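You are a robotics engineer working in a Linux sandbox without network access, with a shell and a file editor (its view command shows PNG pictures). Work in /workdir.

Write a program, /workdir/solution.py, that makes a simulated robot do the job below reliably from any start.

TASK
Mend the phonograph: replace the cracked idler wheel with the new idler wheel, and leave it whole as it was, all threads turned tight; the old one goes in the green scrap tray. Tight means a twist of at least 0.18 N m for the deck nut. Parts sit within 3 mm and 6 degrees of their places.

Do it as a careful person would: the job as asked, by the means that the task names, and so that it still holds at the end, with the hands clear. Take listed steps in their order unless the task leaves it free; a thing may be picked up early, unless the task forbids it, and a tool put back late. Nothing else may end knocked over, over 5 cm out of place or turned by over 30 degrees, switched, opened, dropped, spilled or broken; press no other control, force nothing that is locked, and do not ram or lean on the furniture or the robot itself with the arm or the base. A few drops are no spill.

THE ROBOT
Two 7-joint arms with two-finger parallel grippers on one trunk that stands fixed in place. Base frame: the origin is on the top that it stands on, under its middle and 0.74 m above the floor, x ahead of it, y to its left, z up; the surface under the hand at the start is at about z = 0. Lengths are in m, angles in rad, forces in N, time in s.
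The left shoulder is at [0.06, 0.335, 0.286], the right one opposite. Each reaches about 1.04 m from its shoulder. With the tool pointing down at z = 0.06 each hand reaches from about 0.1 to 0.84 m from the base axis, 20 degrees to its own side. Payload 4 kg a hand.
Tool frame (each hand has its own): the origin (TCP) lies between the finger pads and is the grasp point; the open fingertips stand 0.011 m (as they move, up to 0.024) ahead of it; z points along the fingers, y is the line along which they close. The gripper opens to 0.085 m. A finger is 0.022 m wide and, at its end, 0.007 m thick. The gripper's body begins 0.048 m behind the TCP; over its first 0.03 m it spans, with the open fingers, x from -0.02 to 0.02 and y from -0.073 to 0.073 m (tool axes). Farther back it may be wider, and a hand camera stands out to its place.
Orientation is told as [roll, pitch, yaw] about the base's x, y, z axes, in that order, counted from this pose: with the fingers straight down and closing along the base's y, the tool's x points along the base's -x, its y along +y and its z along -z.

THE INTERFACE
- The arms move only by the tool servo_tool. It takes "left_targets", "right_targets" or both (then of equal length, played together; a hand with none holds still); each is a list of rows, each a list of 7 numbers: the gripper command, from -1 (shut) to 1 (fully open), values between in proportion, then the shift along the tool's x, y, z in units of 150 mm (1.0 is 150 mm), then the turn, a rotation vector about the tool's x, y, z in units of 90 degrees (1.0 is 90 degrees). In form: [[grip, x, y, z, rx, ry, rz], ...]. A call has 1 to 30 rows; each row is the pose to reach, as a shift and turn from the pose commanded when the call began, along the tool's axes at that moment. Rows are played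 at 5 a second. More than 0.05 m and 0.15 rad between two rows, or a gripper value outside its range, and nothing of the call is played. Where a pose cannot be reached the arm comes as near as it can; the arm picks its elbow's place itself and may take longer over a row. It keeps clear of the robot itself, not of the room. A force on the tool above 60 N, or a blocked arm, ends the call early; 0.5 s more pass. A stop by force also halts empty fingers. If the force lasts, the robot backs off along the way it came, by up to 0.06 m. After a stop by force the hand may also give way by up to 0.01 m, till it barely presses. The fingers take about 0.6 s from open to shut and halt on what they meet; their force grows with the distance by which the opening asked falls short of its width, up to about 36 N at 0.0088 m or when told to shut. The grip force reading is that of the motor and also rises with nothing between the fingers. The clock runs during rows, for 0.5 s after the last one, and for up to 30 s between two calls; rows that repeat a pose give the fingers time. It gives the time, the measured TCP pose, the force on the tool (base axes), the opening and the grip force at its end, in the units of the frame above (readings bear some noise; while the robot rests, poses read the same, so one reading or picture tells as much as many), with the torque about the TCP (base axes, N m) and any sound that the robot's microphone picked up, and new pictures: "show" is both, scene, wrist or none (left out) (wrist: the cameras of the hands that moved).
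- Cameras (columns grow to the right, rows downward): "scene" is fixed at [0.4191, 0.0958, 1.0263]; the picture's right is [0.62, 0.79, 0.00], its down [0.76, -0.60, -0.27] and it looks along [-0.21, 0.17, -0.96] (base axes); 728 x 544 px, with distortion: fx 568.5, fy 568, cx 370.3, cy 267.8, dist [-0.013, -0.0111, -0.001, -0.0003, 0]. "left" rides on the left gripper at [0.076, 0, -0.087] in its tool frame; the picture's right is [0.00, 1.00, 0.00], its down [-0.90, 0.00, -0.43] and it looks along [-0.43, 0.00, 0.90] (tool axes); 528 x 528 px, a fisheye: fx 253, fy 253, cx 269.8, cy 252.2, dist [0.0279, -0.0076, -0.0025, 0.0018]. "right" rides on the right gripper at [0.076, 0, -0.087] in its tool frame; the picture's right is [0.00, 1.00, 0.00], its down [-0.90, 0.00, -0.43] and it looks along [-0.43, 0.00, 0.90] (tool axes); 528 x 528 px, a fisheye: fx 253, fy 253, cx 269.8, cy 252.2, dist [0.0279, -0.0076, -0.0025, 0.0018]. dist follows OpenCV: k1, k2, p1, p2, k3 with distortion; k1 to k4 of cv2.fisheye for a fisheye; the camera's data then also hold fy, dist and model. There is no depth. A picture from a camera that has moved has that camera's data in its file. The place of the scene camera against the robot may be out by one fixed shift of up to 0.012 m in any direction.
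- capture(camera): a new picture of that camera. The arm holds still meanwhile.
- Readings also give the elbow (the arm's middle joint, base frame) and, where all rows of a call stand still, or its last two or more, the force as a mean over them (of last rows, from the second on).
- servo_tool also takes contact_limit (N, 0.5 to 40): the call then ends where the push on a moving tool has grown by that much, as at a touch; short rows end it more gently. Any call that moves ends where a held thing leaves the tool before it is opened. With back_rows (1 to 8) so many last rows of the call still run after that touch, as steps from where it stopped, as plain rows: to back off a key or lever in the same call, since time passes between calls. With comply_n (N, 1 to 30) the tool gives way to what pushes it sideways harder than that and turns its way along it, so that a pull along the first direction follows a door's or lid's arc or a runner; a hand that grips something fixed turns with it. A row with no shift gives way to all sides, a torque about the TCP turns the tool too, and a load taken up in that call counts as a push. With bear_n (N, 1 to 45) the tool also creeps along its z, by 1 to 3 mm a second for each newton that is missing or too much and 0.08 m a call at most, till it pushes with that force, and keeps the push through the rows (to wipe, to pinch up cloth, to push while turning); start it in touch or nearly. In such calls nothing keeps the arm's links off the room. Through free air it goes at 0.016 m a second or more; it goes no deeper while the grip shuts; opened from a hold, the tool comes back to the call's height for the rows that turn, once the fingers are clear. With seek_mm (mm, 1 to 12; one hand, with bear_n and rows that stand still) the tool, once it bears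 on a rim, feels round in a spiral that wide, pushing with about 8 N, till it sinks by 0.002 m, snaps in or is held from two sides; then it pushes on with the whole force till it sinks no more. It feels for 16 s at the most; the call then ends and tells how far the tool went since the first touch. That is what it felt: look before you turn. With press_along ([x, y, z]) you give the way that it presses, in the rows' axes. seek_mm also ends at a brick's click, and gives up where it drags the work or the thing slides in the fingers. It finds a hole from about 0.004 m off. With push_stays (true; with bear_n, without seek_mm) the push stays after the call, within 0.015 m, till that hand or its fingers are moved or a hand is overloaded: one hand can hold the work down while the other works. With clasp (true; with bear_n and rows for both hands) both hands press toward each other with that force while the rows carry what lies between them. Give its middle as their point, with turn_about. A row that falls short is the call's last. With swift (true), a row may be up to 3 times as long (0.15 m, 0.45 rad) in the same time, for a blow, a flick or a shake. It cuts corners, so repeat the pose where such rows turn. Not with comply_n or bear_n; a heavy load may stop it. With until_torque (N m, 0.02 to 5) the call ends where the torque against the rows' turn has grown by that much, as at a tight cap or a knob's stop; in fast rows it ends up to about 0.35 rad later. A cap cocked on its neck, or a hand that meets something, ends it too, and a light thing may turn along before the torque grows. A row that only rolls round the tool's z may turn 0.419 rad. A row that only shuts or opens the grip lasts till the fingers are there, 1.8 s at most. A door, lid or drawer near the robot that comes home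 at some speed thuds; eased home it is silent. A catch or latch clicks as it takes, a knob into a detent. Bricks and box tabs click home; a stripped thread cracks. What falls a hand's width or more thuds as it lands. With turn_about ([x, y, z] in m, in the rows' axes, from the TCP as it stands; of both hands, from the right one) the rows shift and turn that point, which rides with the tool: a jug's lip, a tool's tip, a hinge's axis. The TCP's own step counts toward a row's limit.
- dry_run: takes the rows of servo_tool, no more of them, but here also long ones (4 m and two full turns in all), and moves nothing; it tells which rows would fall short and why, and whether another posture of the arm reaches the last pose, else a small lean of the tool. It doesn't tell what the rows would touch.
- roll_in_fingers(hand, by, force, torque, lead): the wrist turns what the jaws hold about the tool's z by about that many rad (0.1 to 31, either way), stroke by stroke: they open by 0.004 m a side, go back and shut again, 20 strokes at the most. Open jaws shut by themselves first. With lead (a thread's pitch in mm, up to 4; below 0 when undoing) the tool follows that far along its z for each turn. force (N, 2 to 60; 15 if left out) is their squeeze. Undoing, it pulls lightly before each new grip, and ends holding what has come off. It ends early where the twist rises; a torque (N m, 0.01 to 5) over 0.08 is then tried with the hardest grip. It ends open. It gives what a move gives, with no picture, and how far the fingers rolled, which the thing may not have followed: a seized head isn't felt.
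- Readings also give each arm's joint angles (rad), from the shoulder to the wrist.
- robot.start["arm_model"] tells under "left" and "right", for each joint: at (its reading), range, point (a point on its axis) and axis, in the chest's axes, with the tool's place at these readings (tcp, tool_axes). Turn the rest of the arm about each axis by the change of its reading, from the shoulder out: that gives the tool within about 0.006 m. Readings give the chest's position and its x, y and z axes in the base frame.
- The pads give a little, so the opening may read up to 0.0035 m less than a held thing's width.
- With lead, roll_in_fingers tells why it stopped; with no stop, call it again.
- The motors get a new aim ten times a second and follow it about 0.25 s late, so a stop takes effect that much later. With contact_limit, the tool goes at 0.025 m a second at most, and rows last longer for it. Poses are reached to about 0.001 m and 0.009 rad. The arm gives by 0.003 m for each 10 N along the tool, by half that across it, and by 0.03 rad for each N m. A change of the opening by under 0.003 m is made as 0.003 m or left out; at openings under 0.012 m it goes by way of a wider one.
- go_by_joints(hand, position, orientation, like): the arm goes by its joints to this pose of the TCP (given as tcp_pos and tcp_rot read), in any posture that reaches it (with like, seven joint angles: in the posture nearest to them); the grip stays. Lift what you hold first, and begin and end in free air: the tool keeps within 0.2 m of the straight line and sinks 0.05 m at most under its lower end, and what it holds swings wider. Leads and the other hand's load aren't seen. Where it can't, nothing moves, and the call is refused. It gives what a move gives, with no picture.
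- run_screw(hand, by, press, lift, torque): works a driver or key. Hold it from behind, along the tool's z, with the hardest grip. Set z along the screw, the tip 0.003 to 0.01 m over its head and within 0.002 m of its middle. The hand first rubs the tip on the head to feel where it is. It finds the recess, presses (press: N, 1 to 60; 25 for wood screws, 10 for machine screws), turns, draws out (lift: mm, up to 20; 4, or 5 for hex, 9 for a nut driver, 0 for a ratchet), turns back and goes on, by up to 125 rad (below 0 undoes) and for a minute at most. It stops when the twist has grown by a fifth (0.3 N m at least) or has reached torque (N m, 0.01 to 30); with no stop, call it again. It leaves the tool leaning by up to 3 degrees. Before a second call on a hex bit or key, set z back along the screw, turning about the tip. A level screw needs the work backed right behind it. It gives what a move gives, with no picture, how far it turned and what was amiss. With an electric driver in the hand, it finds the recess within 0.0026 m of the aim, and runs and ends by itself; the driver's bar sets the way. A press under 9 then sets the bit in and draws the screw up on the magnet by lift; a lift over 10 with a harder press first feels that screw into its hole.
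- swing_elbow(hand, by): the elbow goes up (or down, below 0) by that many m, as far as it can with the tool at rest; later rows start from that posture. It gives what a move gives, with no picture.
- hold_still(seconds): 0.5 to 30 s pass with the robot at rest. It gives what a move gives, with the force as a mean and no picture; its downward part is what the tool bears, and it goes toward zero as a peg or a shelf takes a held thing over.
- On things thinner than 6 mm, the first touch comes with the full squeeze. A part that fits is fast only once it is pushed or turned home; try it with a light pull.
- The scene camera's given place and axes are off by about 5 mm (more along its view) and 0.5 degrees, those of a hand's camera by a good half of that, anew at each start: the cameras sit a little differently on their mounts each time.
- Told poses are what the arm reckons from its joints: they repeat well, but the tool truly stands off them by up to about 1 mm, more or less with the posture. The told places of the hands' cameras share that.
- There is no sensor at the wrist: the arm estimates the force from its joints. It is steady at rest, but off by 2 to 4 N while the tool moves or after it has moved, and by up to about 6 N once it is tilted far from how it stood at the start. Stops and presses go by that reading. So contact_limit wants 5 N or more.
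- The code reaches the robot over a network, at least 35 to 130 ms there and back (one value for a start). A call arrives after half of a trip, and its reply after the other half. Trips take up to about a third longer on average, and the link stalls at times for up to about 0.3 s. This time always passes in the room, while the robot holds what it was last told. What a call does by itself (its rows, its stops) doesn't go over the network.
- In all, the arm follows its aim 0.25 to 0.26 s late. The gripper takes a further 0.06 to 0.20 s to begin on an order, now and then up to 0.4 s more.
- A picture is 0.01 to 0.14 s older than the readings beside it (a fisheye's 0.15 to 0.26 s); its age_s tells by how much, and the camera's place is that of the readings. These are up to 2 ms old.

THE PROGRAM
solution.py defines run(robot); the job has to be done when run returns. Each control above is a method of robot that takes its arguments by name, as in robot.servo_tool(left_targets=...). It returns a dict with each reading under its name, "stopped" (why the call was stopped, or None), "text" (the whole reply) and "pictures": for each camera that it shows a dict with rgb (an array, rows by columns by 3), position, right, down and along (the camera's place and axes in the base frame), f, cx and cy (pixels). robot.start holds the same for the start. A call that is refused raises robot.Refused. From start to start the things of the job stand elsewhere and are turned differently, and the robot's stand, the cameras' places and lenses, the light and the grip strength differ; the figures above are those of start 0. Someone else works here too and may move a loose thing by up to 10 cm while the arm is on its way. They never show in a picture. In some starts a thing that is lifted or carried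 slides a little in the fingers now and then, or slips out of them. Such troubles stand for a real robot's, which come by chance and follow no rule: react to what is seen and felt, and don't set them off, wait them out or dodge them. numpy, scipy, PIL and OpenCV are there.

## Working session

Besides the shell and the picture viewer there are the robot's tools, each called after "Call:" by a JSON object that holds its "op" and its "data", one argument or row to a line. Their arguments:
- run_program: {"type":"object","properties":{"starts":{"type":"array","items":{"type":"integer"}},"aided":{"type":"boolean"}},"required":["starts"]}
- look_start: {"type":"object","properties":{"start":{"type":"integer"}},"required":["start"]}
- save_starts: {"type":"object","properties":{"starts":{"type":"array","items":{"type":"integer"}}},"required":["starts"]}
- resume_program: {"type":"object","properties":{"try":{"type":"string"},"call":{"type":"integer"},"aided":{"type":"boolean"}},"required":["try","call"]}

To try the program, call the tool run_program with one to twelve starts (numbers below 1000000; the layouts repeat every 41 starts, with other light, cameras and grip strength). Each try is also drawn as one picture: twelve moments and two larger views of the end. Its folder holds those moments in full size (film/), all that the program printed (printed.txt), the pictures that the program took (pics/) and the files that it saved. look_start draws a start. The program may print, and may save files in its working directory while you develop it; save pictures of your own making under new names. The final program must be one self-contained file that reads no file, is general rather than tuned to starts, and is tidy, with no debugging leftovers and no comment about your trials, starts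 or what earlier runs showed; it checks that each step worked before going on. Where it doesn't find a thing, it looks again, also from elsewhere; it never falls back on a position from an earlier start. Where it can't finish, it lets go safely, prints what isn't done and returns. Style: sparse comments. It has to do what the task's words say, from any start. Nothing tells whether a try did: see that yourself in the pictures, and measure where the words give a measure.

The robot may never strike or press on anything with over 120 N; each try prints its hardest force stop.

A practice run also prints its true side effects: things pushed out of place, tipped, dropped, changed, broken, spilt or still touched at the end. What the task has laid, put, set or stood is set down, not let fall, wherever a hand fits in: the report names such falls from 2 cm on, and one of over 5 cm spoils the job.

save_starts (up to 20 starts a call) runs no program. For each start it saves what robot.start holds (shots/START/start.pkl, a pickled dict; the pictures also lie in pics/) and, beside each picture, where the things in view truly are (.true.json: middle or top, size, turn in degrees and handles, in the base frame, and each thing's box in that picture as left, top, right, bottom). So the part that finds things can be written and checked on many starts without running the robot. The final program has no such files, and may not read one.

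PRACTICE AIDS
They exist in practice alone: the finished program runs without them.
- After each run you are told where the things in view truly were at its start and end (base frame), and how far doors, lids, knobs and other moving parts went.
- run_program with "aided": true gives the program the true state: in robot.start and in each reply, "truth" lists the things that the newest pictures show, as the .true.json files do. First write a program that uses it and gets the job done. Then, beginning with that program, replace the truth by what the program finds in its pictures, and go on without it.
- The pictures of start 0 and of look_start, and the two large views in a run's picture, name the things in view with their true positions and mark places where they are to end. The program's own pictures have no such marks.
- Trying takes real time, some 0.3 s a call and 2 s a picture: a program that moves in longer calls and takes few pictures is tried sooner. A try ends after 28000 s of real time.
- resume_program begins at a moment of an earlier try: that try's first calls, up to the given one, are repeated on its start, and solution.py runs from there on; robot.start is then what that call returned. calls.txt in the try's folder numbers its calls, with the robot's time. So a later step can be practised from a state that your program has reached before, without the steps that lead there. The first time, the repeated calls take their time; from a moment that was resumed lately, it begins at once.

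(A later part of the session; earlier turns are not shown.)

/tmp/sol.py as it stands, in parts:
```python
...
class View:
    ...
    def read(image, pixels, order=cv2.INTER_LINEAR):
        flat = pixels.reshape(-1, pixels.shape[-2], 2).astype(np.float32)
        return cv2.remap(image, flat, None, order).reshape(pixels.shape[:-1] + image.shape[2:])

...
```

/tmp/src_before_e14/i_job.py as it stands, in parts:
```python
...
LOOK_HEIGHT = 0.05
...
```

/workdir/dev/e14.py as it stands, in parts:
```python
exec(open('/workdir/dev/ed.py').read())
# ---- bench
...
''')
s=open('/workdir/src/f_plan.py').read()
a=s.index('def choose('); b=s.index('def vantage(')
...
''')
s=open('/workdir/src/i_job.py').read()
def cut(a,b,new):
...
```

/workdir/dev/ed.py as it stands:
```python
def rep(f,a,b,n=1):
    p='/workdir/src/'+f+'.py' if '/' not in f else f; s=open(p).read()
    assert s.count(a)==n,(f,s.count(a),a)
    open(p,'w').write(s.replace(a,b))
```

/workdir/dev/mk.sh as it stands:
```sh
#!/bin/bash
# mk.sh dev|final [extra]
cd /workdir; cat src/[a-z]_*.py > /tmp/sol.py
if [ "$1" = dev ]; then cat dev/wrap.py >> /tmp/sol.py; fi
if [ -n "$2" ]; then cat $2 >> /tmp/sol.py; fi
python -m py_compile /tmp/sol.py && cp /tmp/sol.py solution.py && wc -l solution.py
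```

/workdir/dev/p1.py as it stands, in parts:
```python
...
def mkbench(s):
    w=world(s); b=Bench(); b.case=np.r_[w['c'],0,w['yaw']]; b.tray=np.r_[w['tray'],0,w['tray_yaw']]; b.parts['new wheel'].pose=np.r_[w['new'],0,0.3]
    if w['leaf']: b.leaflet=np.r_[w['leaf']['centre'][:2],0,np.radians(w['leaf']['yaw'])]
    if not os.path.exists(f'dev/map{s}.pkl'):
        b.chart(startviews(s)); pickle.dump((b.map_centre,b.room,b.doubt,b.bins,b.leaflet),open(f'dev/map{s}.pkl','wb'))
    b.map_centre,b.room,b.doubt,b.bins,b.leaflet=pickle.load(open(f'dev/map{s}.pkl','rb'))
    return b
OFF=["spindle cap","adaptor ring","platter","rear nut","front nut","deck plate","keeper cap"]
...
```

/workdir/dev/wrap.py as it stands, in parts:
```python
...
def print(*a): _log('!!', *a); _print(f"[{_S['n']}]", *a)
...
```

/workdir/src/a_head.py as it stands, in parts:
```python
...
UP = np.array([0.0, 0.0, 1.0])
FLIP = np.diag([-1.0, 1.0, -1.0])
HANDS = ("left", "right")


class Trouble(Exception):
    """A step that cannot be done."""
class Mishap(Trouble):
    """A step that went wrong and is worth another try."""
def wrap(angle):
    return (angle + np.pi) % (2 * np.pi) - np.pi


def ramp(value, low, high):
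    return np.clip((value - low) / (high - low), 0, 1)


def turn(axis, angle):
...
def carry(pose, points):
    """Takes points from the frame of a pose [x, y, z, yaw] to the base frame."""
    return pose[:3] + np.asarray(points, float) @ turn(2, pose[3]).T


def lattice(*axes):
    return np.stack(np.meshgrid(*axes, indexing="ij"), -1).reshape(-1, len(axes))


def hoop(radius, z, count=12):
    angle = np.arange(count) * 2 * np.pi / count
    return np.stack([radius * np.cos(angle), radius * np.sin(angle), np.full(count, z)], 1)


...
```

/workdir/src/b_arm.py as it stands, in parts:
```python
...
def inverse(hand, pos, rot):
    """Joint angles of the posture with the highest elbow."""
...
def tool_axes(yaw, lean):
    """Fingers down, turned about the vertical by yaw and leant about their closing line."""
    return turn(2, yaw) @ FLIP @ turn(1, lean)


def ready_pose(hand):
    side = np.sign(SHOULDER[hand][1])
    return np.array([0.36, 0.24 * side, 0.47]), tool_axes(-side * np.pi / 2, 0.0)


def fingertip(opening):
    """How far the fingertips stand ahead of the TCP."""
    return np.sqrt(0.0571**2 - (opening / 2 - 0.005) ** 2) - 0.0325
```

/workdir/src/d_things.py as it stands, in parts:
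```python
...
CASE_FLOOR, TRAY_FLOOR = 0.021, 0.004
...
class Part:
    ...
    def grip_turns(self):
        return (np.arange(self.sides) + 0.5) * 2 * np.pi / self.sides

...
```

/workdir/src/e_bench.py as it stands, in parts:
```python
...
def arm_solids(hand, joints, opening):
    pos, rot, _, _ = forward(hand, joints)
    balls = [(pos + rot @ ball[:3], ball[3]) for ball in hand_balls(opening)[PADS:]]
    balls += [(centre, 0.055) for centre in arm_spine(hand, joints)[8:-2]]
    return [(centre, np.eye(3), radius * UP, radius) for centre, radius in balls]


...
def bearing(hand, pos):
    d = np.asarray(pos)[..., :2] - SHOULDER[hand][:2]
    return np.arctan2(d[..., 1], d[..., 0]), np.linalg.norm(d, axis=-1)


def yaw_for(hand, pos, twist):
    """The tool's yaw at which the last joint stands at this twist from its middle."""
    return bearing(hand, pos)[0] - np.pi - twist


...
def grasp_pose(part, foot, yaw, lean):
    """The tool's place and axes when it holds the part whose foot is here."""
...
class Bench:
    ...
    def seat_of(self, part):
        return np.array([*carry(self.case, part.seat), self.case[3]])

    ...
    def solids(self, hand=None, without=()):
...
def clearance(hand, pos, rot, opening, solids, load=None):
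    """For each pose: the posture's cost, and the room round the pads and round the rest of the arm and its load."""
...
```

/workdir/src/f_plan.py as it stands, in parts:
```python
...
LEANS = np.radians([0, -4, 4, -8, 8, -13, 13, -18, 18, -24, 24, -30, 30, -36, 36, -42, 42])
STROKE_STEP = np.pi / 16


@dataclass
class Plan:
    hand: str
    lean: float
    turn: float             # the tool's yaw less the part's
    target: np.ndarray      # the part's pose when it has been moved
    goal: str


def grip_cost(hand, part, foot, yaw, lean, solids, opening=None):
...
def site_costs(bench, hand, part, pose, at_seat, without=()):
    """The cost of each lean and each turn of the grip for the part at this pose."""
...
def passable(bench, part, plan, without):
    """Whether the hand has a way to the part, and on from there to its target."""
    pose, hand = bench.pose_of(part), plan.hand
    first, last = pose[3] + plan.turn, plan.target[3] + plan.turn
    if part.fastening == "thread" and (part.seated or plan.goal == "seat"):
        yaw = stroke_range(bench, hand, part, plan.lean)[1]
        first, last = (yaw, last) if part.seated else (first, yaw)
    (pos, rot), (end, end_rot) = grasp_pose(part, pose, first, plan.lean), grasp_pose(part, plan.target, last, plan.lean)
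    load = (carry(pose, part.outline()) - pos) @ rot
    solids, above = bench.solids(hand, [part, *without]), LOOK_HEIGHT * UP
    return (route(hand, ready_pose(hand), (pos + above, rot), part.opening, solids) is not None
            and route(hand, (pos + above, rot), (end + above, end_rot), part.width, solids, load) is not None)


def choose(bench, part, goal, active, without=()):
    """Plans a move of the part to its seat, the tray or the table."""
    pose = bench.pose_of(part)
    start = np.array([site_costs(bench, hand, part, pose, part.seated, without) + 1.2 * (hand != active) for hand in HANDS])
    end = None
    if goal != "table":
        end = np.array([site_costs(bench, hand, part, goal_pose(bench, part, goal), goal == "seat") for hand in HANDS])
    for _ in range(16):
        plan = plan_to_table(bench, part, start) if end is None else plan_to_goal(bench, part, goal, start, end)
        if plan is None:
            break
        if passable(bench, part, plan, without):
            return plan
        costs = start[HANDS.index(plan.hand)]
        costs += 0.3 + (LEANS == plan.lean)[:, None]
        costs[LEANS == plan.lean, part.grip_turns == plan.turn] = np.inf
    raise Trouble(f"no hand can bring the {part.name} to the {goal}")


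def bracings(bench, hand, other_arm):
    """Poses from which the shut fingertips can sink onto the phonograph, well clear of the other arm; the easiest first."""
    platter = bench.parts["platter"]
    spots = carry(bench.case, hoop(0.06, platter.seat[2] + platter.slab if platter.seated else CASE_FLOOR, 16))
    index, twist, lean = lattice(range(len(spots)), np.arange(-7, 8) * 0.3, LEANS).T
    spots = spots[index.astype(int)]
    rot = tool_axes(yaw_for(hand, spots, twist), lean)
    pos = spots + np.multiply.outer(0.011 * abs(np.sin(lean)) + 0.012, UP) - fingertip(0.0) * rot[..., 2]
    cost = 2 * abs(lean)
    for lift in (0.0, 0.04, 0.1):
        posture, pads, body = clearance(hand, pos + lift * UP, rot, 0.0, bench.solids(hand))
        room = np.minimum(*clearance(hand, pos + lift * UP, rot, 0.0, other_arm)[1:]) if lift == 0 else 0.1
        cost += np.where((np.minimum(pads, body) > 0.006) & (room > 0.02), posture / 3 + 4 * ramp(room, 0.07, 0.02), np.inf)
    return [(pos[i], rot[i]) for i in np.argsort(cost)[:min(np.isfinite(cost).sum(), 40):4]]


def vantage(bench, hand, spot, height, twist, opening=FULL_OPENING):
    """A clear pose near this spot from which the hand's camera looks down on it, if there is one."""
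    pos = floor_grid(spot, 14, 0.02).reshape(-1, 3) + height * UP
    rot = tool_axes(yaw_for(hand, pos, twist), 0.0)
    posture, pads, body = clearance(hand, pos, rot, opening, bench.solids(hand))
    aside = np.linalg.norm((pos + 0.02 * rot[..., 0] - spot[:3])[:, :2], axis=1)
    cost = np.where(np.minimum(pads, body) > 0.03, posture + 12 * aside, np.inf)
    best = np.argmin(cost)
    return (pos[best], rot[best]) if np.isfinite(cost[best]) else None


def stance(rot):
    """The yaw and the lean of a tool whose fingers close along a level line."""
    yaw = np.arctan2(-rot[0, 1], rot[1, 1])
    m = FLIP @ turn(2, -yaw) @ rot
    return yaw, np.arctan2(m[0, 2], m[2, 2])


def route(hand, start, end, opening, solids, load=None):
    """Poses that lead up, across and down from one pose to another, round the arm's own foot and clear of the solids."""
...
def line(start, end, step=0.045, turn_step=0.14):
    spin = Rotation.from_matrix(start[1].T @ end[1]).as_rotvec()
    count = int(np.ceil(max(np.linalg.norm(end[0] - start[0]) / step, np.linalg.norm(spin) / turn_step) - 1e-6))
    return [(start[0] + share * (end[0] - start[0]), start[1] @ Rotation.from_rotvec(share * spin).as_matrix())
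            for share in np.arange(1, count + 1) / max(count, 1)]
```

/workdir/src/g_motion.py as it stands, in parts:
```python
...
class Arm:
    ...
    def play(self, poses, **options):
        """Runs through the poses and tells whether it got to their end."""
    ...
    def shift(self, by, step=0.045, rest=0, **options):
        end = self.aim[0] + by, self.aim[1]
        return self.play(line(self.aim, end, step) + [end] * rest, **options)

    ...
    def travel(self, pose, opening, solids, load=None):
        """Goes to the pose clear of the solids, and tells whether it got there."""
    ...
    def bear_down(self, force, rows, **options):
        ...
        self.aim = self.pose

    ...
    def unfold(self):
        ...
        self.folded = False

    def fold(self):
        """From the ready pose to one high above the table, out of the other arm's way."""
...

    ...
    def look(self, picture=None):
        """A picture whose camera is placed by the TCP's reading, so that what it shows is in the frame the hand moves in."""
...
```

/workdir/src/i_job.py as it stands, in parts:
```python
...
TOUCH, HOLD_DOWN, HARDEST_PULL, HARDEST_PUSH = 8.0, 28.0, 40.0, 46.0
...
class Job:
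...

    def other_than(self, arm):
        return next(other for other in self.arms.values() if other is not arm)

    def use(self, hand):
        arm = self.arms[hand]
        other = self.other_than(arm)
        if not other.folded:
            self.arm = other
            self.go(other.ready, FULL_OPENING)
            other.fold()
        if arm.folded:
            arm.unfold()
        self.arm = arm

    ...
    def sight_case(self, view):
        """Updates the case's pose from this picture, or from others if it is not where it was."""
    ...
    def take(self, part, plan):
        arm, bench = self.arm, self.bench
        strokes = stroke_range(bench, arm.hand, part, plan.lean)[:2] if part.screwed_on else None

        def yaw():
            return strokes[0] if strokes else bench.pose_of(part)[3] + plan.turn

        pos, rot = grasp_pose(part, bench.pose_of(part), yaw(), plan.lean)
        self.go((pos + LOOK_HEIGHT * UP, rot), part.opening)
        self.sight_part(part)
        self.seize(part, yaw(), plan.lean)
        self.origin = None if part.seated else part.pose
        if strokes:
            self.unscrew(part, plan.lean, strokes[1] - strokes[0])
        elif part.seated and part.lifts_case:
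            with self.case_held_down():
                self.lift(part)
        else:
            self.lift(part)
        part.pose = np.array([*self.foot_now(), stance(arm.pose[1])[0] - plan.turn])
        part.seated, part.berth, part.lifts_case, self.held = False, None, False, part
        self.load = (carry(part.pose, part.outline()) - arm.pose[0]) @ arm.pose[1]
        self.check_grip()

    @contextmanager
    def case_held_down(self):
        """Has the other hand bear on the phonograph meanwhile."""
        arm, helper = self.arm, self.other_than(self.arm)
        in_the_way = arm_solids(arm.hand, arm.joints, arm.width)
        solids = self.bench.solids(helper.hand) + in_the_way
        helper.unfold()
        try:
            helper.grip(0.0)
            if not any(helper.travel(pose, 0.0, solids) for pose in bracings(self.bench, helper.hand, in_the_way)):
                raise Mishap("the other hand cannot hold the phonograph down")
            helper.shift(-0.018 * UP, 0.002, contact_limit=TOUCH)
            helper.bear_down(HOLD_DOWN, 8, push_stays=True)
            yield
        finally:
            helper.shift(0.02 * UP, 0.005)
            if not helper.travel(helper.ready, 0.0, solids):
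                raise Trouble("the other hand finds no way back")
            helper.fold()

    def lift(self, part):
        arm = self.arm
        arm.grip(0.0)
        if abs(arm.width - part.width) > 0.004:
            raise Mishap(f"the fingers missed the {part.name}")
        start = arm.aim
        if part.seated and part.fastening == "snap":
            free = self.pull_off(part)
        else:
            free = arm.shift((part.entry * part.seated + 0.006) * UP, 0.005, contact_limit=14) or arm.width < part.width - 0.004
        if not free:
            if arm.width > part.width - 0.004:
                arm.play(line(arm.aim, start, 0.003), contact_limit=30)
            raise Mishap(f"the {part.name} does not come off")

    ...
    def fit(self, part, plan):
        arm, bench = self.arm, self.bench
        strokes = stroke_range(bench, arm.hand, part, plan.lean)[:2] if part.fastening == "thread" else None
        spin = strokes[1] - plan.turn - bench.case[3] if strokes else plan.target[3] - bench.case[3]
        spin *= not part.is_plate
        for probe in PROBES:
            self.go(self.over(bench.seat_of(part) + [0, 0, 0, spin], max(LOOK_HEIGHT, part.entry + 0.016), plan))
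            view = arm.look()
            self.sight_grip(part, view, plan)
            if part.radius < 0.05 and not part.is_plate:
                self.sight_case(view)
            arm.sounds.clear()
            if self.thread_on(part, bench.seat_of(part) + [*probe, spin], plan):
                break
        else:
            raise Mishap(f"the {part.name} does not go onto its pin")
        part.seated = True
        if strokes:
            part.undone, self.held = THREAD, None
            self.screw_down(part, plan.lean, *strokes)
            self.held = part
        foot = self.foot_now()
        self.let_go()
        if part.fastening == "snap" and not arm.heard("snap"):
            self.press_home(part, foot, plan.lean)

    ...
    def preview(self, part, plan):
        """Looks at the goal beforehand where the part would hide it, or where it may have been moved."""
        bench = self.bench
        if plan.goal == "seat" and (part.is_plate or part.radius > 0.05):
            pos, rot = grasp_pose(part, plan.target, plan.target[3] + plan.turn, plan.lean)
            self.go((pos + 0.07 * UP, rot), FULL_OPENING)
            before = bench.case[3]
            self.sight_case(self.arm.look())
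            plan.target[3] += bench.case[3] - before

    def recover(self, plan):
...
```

```bash
cd /workdir; python - <<'E'
exec(open('/workdir/dev/ed.py').read())
rep('i_job','''        spin = strokes[1] - plan.turn - bench.case[3] if strokes else plan.target[3] - bench.case[3]
        spin *= not part.is_plate
''','''        spin = 0.0 if part.is_plate else (strokes[1] - plan.turn if strokes else plan.target[3]) - bench.case[3]
''')
rep('i_job','''        """Looks at the goal beforehand where the part would hide it, or where it may have been moved."""
        bench = self.bench
''','''        """Looks at the case beforehand if the part will hide it."""
''')
rep('i_job','''            before = bench.case[3]
            self.sight_case(self.arm.look())
            plan.target[3] += bench.case[3] - before
''','''            self.sight_case(self.arm.look())
''')
E
cat > dev/q7.py <<'E'
exec(open('dev/p1.py').read().split("if __name__")[0])
for s in map(int,sys.argv[1:]):
    b=mkbench(s); out=[]
    for name in ('spindle cap','keeper cap'):
        p=b.parts[name]
        if name=='keeper cap':
            for n in OFF[:-1]: b.parts[n].seated=False
        cs=[site_costs(b,h,p,b.seat_of(p),True) for h in HANDS]; h=int(np.argmin([c.min() for c in cs])); i,j=np.unravel_index(np.argmin(cs[h]),cs[h].shape)
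        hand,helper=HANDS[h],HANDS[1-h]
        g=grasp_pose(p,b.seat_of(p),b.case[3]+p.grip_turns[j],LEANS[i]); t0=time.time()
        way=arm_solids(hand,inverse(hand,*g),p.opening); br=bracings(b,helper,way); t1=time.time()
        rdy=clearance(helper,ready_pose(helper)[0][None],ready_pose(helper)[1][None],0.0,way)[1:]
        ok=next((k for k,pose in enumerate(br) if route(helper,ready_pose(helper),pose,0.0,b.solids(helper)+way) is not None),None)
        txt=''
        if ok is not None:
            pos,rot=br[ok]; txt=f"lean {np.degrees(stance(rot)[1]):.0f} at {((pos-b.case[:3])@turn(2,b.case[3]))[:2]} room {min(clearance(helper,pos[None],rot[None],0.0,way)[1:])[0]:.3f}"
        out.append(f"{hand[0]} n{len(br)} first {ok} rdy {min(rdy)[0]:.2f} {txt} {t1-t0:.1f}s")
    print(s,' | '.join(out),flush=True)
E
(python dev/q7.py $(seq 0 20) > /tmp/a.txt &  python dev/q7.py $(seq 21 40) > /tmp/b.txt; wait); cat /tmp/a.txt /tmp/b.txt
```

```text
0 l n3 first None rdy 0.11  20.4s | l n5 first 0 rdy 0.11 lean -30 at [-0.06  0.03] room 0.036 17.5s
1 r n2 first 0 rdy 0.11 lean -42 at [ 0.   -0.08] room 0.027 6.5s | r n1 first 0 rdy 0.11 lean -42 at [-0.05 -0.06] room 0.025 15.3s
2 r n6 first 0 rdy 0.11 lean -42 at [0.03 0.07] room 0.038 12.5s | l n10 first 0 rdy 0.11 lean -30 at [-0.05  0.05] room 0.036 6.4s
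3 l n3 first 0 rdy 0.11 lean -42 at [ 0.07 -0.03] room 0.034 8.0s | l n3 first 0 rdy 0.11 lean -42 at [-0.07  0.03] room 0.036 6.5s
4 r n5 first 0 rdy 0.11 lean -42 at [0.07 0.03] room 0.038 18.0s | r n2 first 0 rdy 0.11 lean -42 at [-0.06 -0.04] room 0.029 5.7s
5 l n5 first 1 rdy 0.11 lean -42 at [-0.05  0.06] room 0.029 10.6s | l n10 first 0 rdy 0.11 lean -24 at [-0.06 -0.03] room 0.034 10.0s
6 r n3 first None rdy 0.11  8.3s | r n5 first 0 rdy 0.11 lean -36 at [-0.07  0.01] room 0.037 8.4s
7 l n5 first 2 rdy 0.08 lean -42 at [ 0.05 -0.06] room 0.026 7.9s | r n10 first None rdy 0.11  7.4s
8 l n3 first 0 rdy 0.11 lean -42 at [0.07 0.02] room 0.031 8.4s | l n1 first 0 rdy 0.11 lean -42 at [-0.06  0.04] room 0.027 10.5s
9 r n6 first 2 rdy 0.11 lean -42 at [-0.08 -0.  ] room 0.028 11.6s | l n10 first 0 rdy 0.11 lean -24 at [-0.07 -0.  ] room 0.036 11.5s
10 l n5 first 3 rdy 0.11 lean -42 at [0.06 0.05] room 0.023 10.3s | l n10 first None rdy 0.11  6.7s
11 l n4 first 1 rdy 0.09 lean -42 at [ 0.05 -0.06] room 0.027 15.1s | r n10 first None rdy 0.11  9.0s
12 l n4 first 2 rdy 0.06 lean -42 at [0.01 0.07] room 0.023 15.9s | r n3 first 0 rdy 0.11 lean -36 at [-0.07  0.01] room 0.035 9.3s
13 l n6 first 0 rdy 0.11 lean -42 at [0.08 0.  ] room 0.037 10.5s | l n8 first 0 rdy 0.11 lean -42 at [-0.07  0.03] room 0.037 9.8s
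14 l n3 first 0 rdy 0.11 lean -42 at [0.07 0.03] room 0.038 11.4s | l n10 first 0 rdy 0.11 lean -30 at [-0.03  0.06] room 0.036 14.8s
15 l n4 first None rdy 0.11  8.2s | l n10 first 0 rdy 0.11 lean -24 at [-0.07  0.  ] room 0.036 7.1s
16 r n2 first 0 rdy 0.11 lean -42 at [-0.05  0.06] room 0.028 15.9s | r n10 first 0 rdy 0.11 lean -18 at [-0.06 -0.03] room 0.036 10.7s
17 l n4 first 0 rdy 0.11 lean -42 at [ 0.08 -0.  ] room 0.038 9.7s | l n2 first 0 rdy 0.11 lean -42 at [-0.06  0.05] room 0.032 2.8s
18 l n5 first 0 rdy 0.11 lean -42 at [ 0.06 -0.05] room 0.038 2.5s | l n1 first 0 rdy 0.11 lean -36 at [-0.06  0.04] room 0.021 2.1s
19 l n3 first 0 rdy 0.11 lean -42 at [0.07 0.03] room 0.038 2.3s | l n10 first 0 rdy 0.11 lean -30 at [-0.05  0.05] room 0.036 1.8s
20 l n5 first 0 rdy 0.11 lean -42 at [ 0.07 -0.03] room 0.038 2.0s | l n3 first 0 rdy 0.11 lean -42 at [-0.07  0.04] room 0.034 1.9s
21 r n1 first 0 rdy 0.11 lean -42 at [ 0.06 -0.05] room 0.023 20.2s | r n0 first None rdy 0.11  4.0s
22 r n3 first None rdy 0.11  18.9s | r n5 first 0 rdy 0.11 lean -42 at [-0.05 -0.06] room 0.037 14.8s
23 r n5 first 0 rdy 0.11 lean -42 at [0.08 0.  ] room 0.038 12.3s | r n5 first 0 rdy 0.11 lean -42 at [-0.06 -0.05] room 0.032 6.8s
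24 r n5 first 0 rdy 0.11 lean -42 at [0.07 0.03] room 0.038 7.7s | r n3 first 0 rdy 0.11 lean -42 at [-0.07 -0.04] room 0.032 7.3s
25 l n6 first 5 rdy 0.11 lean -42 at [-0.    0.08] room 0.022 18.1s | r n10 first 0 rdy 0.11 lean -24 at [-0.07 -0.  ] room 0.036 7.1s
26 l n4 first 3 rdy 0.11 lean -42 at [ 0.08 -0.  ] room 0.021 13.9s | l n6 first None rdy 0.11  7.2s
27 r n4 first None rdy 0.11  11.4s | r n6 first 0 rdy 0.11 lean -30 at [-0.07  0.  ] room 0.036 7.5s
28 l n5 first 0 rdy 0.11 lean -42 at [0.08 0.  ] room 0.037 6.3s | l n7 first 0 rdy 0.11 lean -42 at [-0.07  0.03] room 0.037 6.0s
29 l n2 first 0 rdy 0.11 lean -42 at [0.05 0.06] room 0.029 10.6s | l n0 first None rdy 0.11  7.2s
30 l n3 first 0 rdy 0.11 lean -42 at [ 0.07 -0.03] room 0.035 11.0s | l n0 first None rdy 0.11  10.0s
31 l n6 first 0 rdy 0.11 lean -42 at [0.08 0.  ] room 0.038 10.2s | l n6 first 0 rdy 0.11 lean -42 at [-0.06  0.05] room 0.037 6.1s
32 r n5 first 4 rdy 0.11 lean -42 at [0.01 0.08] room 0.021 7.1s | l n10 first 0 rdy 0.11 lean -30 at [-0.05 -0.05] room 0.036 4.3s
33 l n4 first 0 rdy 0.11 lean -42 at [ 0.05 -0.05] room 0.038 14.8s | l n1 first 0 rdy 0.11 lean -36 at [-0.06  0.04] room 0.020 8.7s
34 l n1 first 0 rdy 0.11 lean -42 at [0.05 0.06] room 0.026 6.9s | l n0 first None rdy 0.11  5.1s
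35 l n4 first 0 rdy 0.11 lean -42 at [ 0.07 -0.03] room 0.037 14.8s | l n9 first 0 rdy 0.11 lean -24 at [-0.07  0.  ] room 0.035 7.8s
36 l n4 first 0 rdy 0.11 lean -42 at [0.07 0.03] room 0.035 8.9s | l n9 first 0 rdy 0.11 lean -30 at [-0.03  0.06] room 0.036 8.5s
37 l n2 first 0 rdy 0.11 lean -42 at [0.07 0.02] room 0.030 12.8s | l n2 first 0 rdy 0.11 lean -42 at [-0.07  0.04] room 0.030 8.8s
38 l n2 first 0 rdy 0.11 lean -42 at [ 0.06 -0.05] room 0.029 16.3s | l n4 first None rdy 0.11  6.4s
39 l n3 first 0 rdy 0.11 lean -42 at [0.07 0.02] room 0.031 10.0s | l n1 first 0 rdy 0.11 lean -42 at [-0.06  0.04] room 0.024 12.6s
40 l n5 first 0 rdy 0.11 lean -42 at [ 0.05 -0.06] room 0.038 12.0s | l n1 first None rdy 0.11  8.5s
```

```bash
cd /workdir; cat > dev/e15.py <<'E'
exec(open('/workdir/dev/ed.py').read())
s=open('/workdir/src/f_plan.py').read()
a=s.index('def bracings('); b=s.index('def vantage(')
s=s[:a]+'''def find_brace(bench, hand, other_arm):
    """A pose from which the shut fingers, going straight ahead, come to bear on the phonograph; clear of the other arm."""
    platter = bench.parts["platter"]
    spots = hoop(0.066, platter.seat[2] + platter.slab, 16) if platter.seated else BRACE_SPOTS
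    index, twist, lean = lattice(range(len(spots)), np.arange(-7, 8) * 0.33, LEANS[5:]).T
    rot = tool_axes(yaw_for(hand, bench.case, twist), lean)
    pos = carry(bench.case, spots[index.astype(int)]) + np.multiply.outer(0.011 * abs(np.sin(lean)) + 0.009, UP)
    pos -= fingertip(0.0) * rot[..., 2]
    solids, cost = bench.solids(hand), 1.5 * abs(lean)
    for back, (near, least) in product(np.linspace(0, BRACE_RUN, 4), ((solids, 0.004), (other_arm, 0.015))):
        posture, pads, body = clearance(hand, pos - back * rot[..., 2], rot, 0.0, near)
        cost += np.where(np.minimum(pads, body) > least, posture / 8 + ramp(body, 3 * least, least), np.inf)
        pos, rot, cost = (values[np.isfinite(cost)] for values in (pos, rot, cost))
        if len(cost) == 0:
            return None
    for i in np.argsort(cost)[:24:3]:
        pose = pos[i] - BRACE_RUN * rot[i, :, 2], rot[i]
        if route(hand, ready_pose(hand), pose, 0.0, solids + other_arm) is not None:
            return pose
    return None


'''+s[b:]
open('/workdir/src/f_plan.py','w').write(s)
rep('f_plan','''STROKE_STEP = np.pi / 16
''','''STROKE_STEP = np.pi / 16
BRACE_SPOTS = np.vstack([lattice([-0.06, -0.03, 0.0, 0.025], [-0.064, 0.064], [CASE_FLOOR]),
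                         lattice([-0.066], [-0.03, 0.0, 0.03], [CASE_FLOOR]), lattice([0.11, 0.13], [-0.074], [0.055])])
BRACE_RUN = 0.1
''')
rep('f_plan','''    solids, above = bench.solids(hand, [part, *without]), LOOK_HEIGHT * UP
''','''    solids, above = bench.solids(hand, [part, *without]), LOOK_HEIGHT * UP
    if part.lifts_case:
        plan.brace = find_brace(bench, OTHER[hand], arm_solids(hand, inverse(hand, pos, rot), part.opening))
        if plan.brace is None:
            return False
''')
rep('f_plan','''    goal: str
''','''    goal: str
    brace: tuple = None     # the other hand's pose, if it has to hold the case down
''')
rep('f_plan','''        costs += 0.3 + (LEANS == plan.lean)[:, None]
        costs[LEANS == plan.lean, part.grip_turns == plan.turn] = np.inf''','''        costs += 0.3 + 0.7 * (LEANS == plan.lean)[:, None] + 1.0 * (abs(wrap(part.grip_turns - plan.turn)) < 0.6)
        costs[LEANS == plan.lean, part.grip_turns == plan.turn] = np.inf''')
rep('a_head','''HANDS = ("left", "right")
''','''HANDS = ("left", "right")
OTHER = {"left": "right", "right": "left"}
''')
rep('i_job','''    def other_than(self, arm):
        return next(other for other in self.arms.values() if other is not arm)

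''','')
rep('i_job','''        arm = self.arms[hand]
        other = self.other_than(arm)
''','''        arm, other = self.arms[hand], self.arms[OTHER[hand]]
''')
rep('i_job','''        elif part.seated and part.lifts_case:
            with self.case_held_down():''','''        elif plan.brace:
            with self.case_held_down(plan.brace):''')
s=open('/workdir/src/i_job.py').read()
a=s.index('    def case_held_down('); b=s.index('    def lift(')
s=s[:a]+'''    def case_held_down(self, brace):
        """Has the other hand bear on the phonograph meanwhile."""
        arm, helper = self.arm, self.arms[OTHER[self.arm.hand]]
        solids = self.bench.solids(helper.hand) + arm_solids(arm.hand, arm.joints, arm.width)
        helper.unfold()
        try:
            helper.opening = 0.0
            if not helper.travel(brace, 0.0, solids):
                raise Mishap("the other hand does not get to the phonograph")
            helper.shift(BRACE_RUN * brace[1][:, 2], 0.005, contact_limit=12)
            if helper.stopped or helper.shift(-0.016 * UP, 0.002, contact_limit=TOUCH):
                helper.play(line(helper.aim, brace, 0.015))
                raise Mishap("the other hand does not come to bear on the phonograph")
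            helper.bear_down(HOLD_DOWN, 8, push_stays=True)
            try:
                yield
            finally:
                helper.shift(0.012 * UP, 0.004)
                helper.play(line(helper.aim, brace, 0.015))
        finally:
            if not helper.travel(helper.ready, 0.0, solids):
                raise Trouble("the other hand finds no way back")
            helper.fold()

'''+s[b:]
open('/workdir/src/i_job.py','w').write(s)
E
python dev/e15.py; cat > dev/q7.py <<'E'
exec(open('dev/p1.py').read().split("if __name__")[0])
for s in map(int,sys.argv[1:]):
    b=mkbench(s); out=[]
    for name in ('spindle cap','keeper cap'):
        p=b.parts[name]; p.lifts_case=True
        if name=='keeper cap':
            for n in OFF[:-1]: b.parts[n].seated=False
        t0=time.time()
        try:
            plan=choose(b,p,'table','left'); pos,rot=plan.brace; pos=pos+(BRACE_RUN+0.024)*rot[:,2]; helper=OTHER[plan.hand]
            g=grasp_pose(p,b.seat_of(p),b.case[3]+plan.turn,plan.lean); way=arm_solids(plan.hand,inverse(plan.hand,*g),p.opening)
            txt=f"{plan.hand[0]} r {bearing(plan.hand,b.seat_of(p))[1]:.2f} {np.degrees(plan.lean):.0f} lean {np.degrees(stance(rot)[1]):.0f} at {((pos-b.case[:3])@turn(2,b.case[3]))[:2]} room {clearance(helper,(pos-0.024*rot[:,2])[None],rot[None],0.0,way)[2][0]:.3f}"
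        except Trouble as e: txt='NONE'
        out.append(f"{txt} {time.time()-t0:.0f}s")
    print(s,' | '.join(out),flush=True)
E
export OMP_NUM_THREADS=1 OPENBLAS_NUM_THREADS=1; (python dev/q7.py $(seq 0 20) > /tmp/a.txt &  python dev/q7.py $(seq 21 40) > /tmp/b.txt; wait); cat /tmp/a.txt /tmp/b.txt
```

```text
0 l r 0.29 0 lean -36 at [-0.05  0.05] room 0.030 2s | l r 0.28 0 lean -18 at [-0.07  0.03] room 0.043 1s
1 r r 0.33 0 lean -42 at [0.07 0.  ] room 0.035 1s | r r 0.30 0 lean -42 at [ 0.13 -0.07] room 0.042 1s
2 r r 0.50 0 lean -42 at [0.05 0.05] room 0.044 1s | l r 0.49 0 lean -30 at [-0.06 -0.06] room 0.040 1s
3 l r 0.39 0 lean -42 at [ 0.07 -0.  ] room 0.042 1s | l r 0.35 0 lean -30 at [-0.07  0.03] room 0.028 1s
4 r r 0.52 0 lean -42 at [0.06 0.03] room 0.044 1s | r r 0.48 0 lean -42 at [ 0.13 -0.07] room 0.042 1s
5 l r 0.47 0 lean -42 at [0.06 0.03] room 0.044 1s | l r 0.42 0 lean -24 at [-0.06 -0.06] room 0.044 1s
6 l r 0.49 0 lean -42 at [0.03 0.06] room 0.035 2s | r r 0.26 0 lean -24 at [-0.06 -0.06] room 0.046 2s
7 l r 0.48 0 lean -42 at [ 0.05 -0.05] room 0.032 2s | l r 0.48 0 lean -42 at [ 0.13 -0.07] room 0.032 3s
8 l r 0.48 0 lean -42 at [-0.03  0.06] room 0.036 1s | l r 0.43 0 lean -36 at [-0.07  0.03] room 0.027 1s
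9 l r 0.41 0 lean -42 at [-0.07  0.  ] room 0.029 5s | l r 0.38 0 lean -24 at [-0.06 -0.06] room 0.044 1s
10 l r 0.35 0 lean -42 at [0.06 0.03] room 0.033 2s | l r 0.40 0 lean -36 at [ 0.13 -0.07] room 0.052 9s
11 l r 0.48 0 lean -42 at [ 0.05 -0.05] room 0.033 1s | l r 0.48 0 lean -42 at [ 0.13 -0.07] room 0.036 1s
12 l r 0.50 0 lean -42 at [0.03 0.06] room 0.036 1s | l r 0.55 0 lean -36 at [-0.07  0.  ] room 0.019 1s
13 l r 0.52 0 lean -42 at [0.06 0.03] room 0.044 1s | l r 0.47 0 lean -30 at [-0.07  0.03] room 0.027 1s
14 l r 0.43 0 lean -42 at [0.06 0.03] room 0.044 1s | l r 0.38 0 lean -30 at [-0.07  0.03] room 0.041 1s
15 l r 0.41 0 lean -42 at [-0.03  0.06] room 0.028 5s | l r 0.37 0 lean -24 at [-0.06 -0.06] room 0.032 1s
16 r r 0.29 0 lean -42 at [-0.05 -0.05] room 0.042 1s | r r 0.31 0 lean 24 at [-0.06 -0.06] room 0.037 1s
17 l r 0.47 0 lean -42 at [0.07 0.  ] room 0.044 1s | l r 0.42 0 lean -36 at [-0.07  0.03] room 0.029 1s
18 l r 0.50 0 lean -42 at [ 0.05 -0.05] room 0.044 1s | l r 0.47 0 lean 36 at [ 0.13 -0.07] room 0.036 3s
19 l r 0.42 0 lean -42 at [0.05 0.05] room 0.043 1s | l r 0.36 0 lean -30 at [-0.07  0.03] room 0.041 1s
20 l r 0.47 0 lean -42 at [ 0.07 -0.  ] room 0.043 1s | l r 0.43 0 lean -30 at [-0.07  0.03] room 0.026 1s
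21 r r 0.22 -4 lean -42 at [ 0.06 -0.03] room 0.028 1s | r r 0.23 -4 lean -42 at [ 0.13 -0.07] room 0.030 1s
22 r r 0.29 0 lean -30 at [-0.   -0.07] room 0.017 5s | r r 0.27 0 lean -24 at [-0.07 -0.03] room 0.037 1s
23 r r 0.48 0 lean -42 at [ 0.07 -0.  ] room 0.044 2s | r r 0.43 0 lean -30 at [ 0.13 -0.07] room 0.049 1s
24 r r 0.49 0 lean -42 at [0.07 0.  ] room 0.044 1s | r r 0.44 0 lean -42 at [ 0.13 -0.07] room 0.039 1s
25 l r 0.48 0 lean -36 at [-0.07  0.  ] room 0.025 6s | l r 0.45 0 lean -24 at [-0.07  0.  ] room 0.038 2s
26 l r 0.38 0 lean -42 at [ 0.07 -0.  ] room 0.030 2s | l r 0.41 0 lean -36 at [ 0.13 -0.07] room 0.025 2s
27 l r 0.49 0 lean -30 at [0.   0.07] room 0.019 7s | r r 0.28 0 lean -18 at [-0.06 -0.06] room 0.046 1s
28 l r 0.48 0 lean -42 at [0.06 0.03] room 0.044 1s | l r 0.43 0 lean -36 at [-0.07  0.03] room 0.035 1s
29 l r 0.24 0 lean -42 at [0.05 0.05] room 0.034 1s | l r 0.24 -4 lean -36 at [ 0.13 -0.07] room 0.044 1s
30 l r 0.44 0 lean -42 at [ 0.06 -0.03] room 0.044 1s | l r 0.40 0 lean -42 at [ 0.13 -0.07] room 0.038 1s
31 l r 0.53 0 lean -42 at [0.06 0.03] room 0.044 1s | l r 0.48 0 lean -30 at [-0.07  0.03] room 0.026 1s
32 l r 0.51 0 lean -42 at [0.05 0.05] room 0.035 3s | l r 0.46 0 lean -24 at [-0.06 -0.06] room 0.043 1s
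33 l r 0.46 0 lean -42 at [ 0.05 -0.05] room 0.044 2s | l r 0.44 0 lean -30 at [ 0.13 -0.07] room 0.060 1s
34 l r 0.22 -4 lean -42 at [0.05 0.05] room 0.031 1s | l r 0.21 -8 lean 30 at [ 0.13 -0.07] room 0.025 1s
35 l r 0.38 0 lean -42 at [ 0.06 -0.03] room 0.042 1s | l r 0.34 0 lean -24 at [-0.07  0.03] room 0.028 1s
36 l r 0.44 0 lean -42 at [0.06 0.03] room 0.044 1s | l r 0.38 0 lean -30 at [-0.07  0.03] room 0.041 1s
37 l r 0.42 0 lean -42 at [0.06 0.03] room 0.044 1s | l r 0.37 0 lean -30 at [-0.07  0.03] room 0.020 1s
38 l r 0.46 0 lean -42 at [ 0.05 -0.05] room 0.032 1s | l r 0.47 0 lean -42 at [ 0.13 -0.07] room 0.036 1s
39 l r 0.42 0 lean -42 at [0.06 0.03] room 0.041 1s | l r 0.38 0 lean -36 at [-0.07  0.03] room 0.025 1s
40 l r 0.45 0 lean -42 at [ 0.05 -0.05] room 0.044 1s | l r 0.44 0 lean -24 at [ 0.13 -0.07] room 0.048 1s
```

```bash
cd /workdir; dev/mk.sh dev
```

```text
1770 solution.py
```

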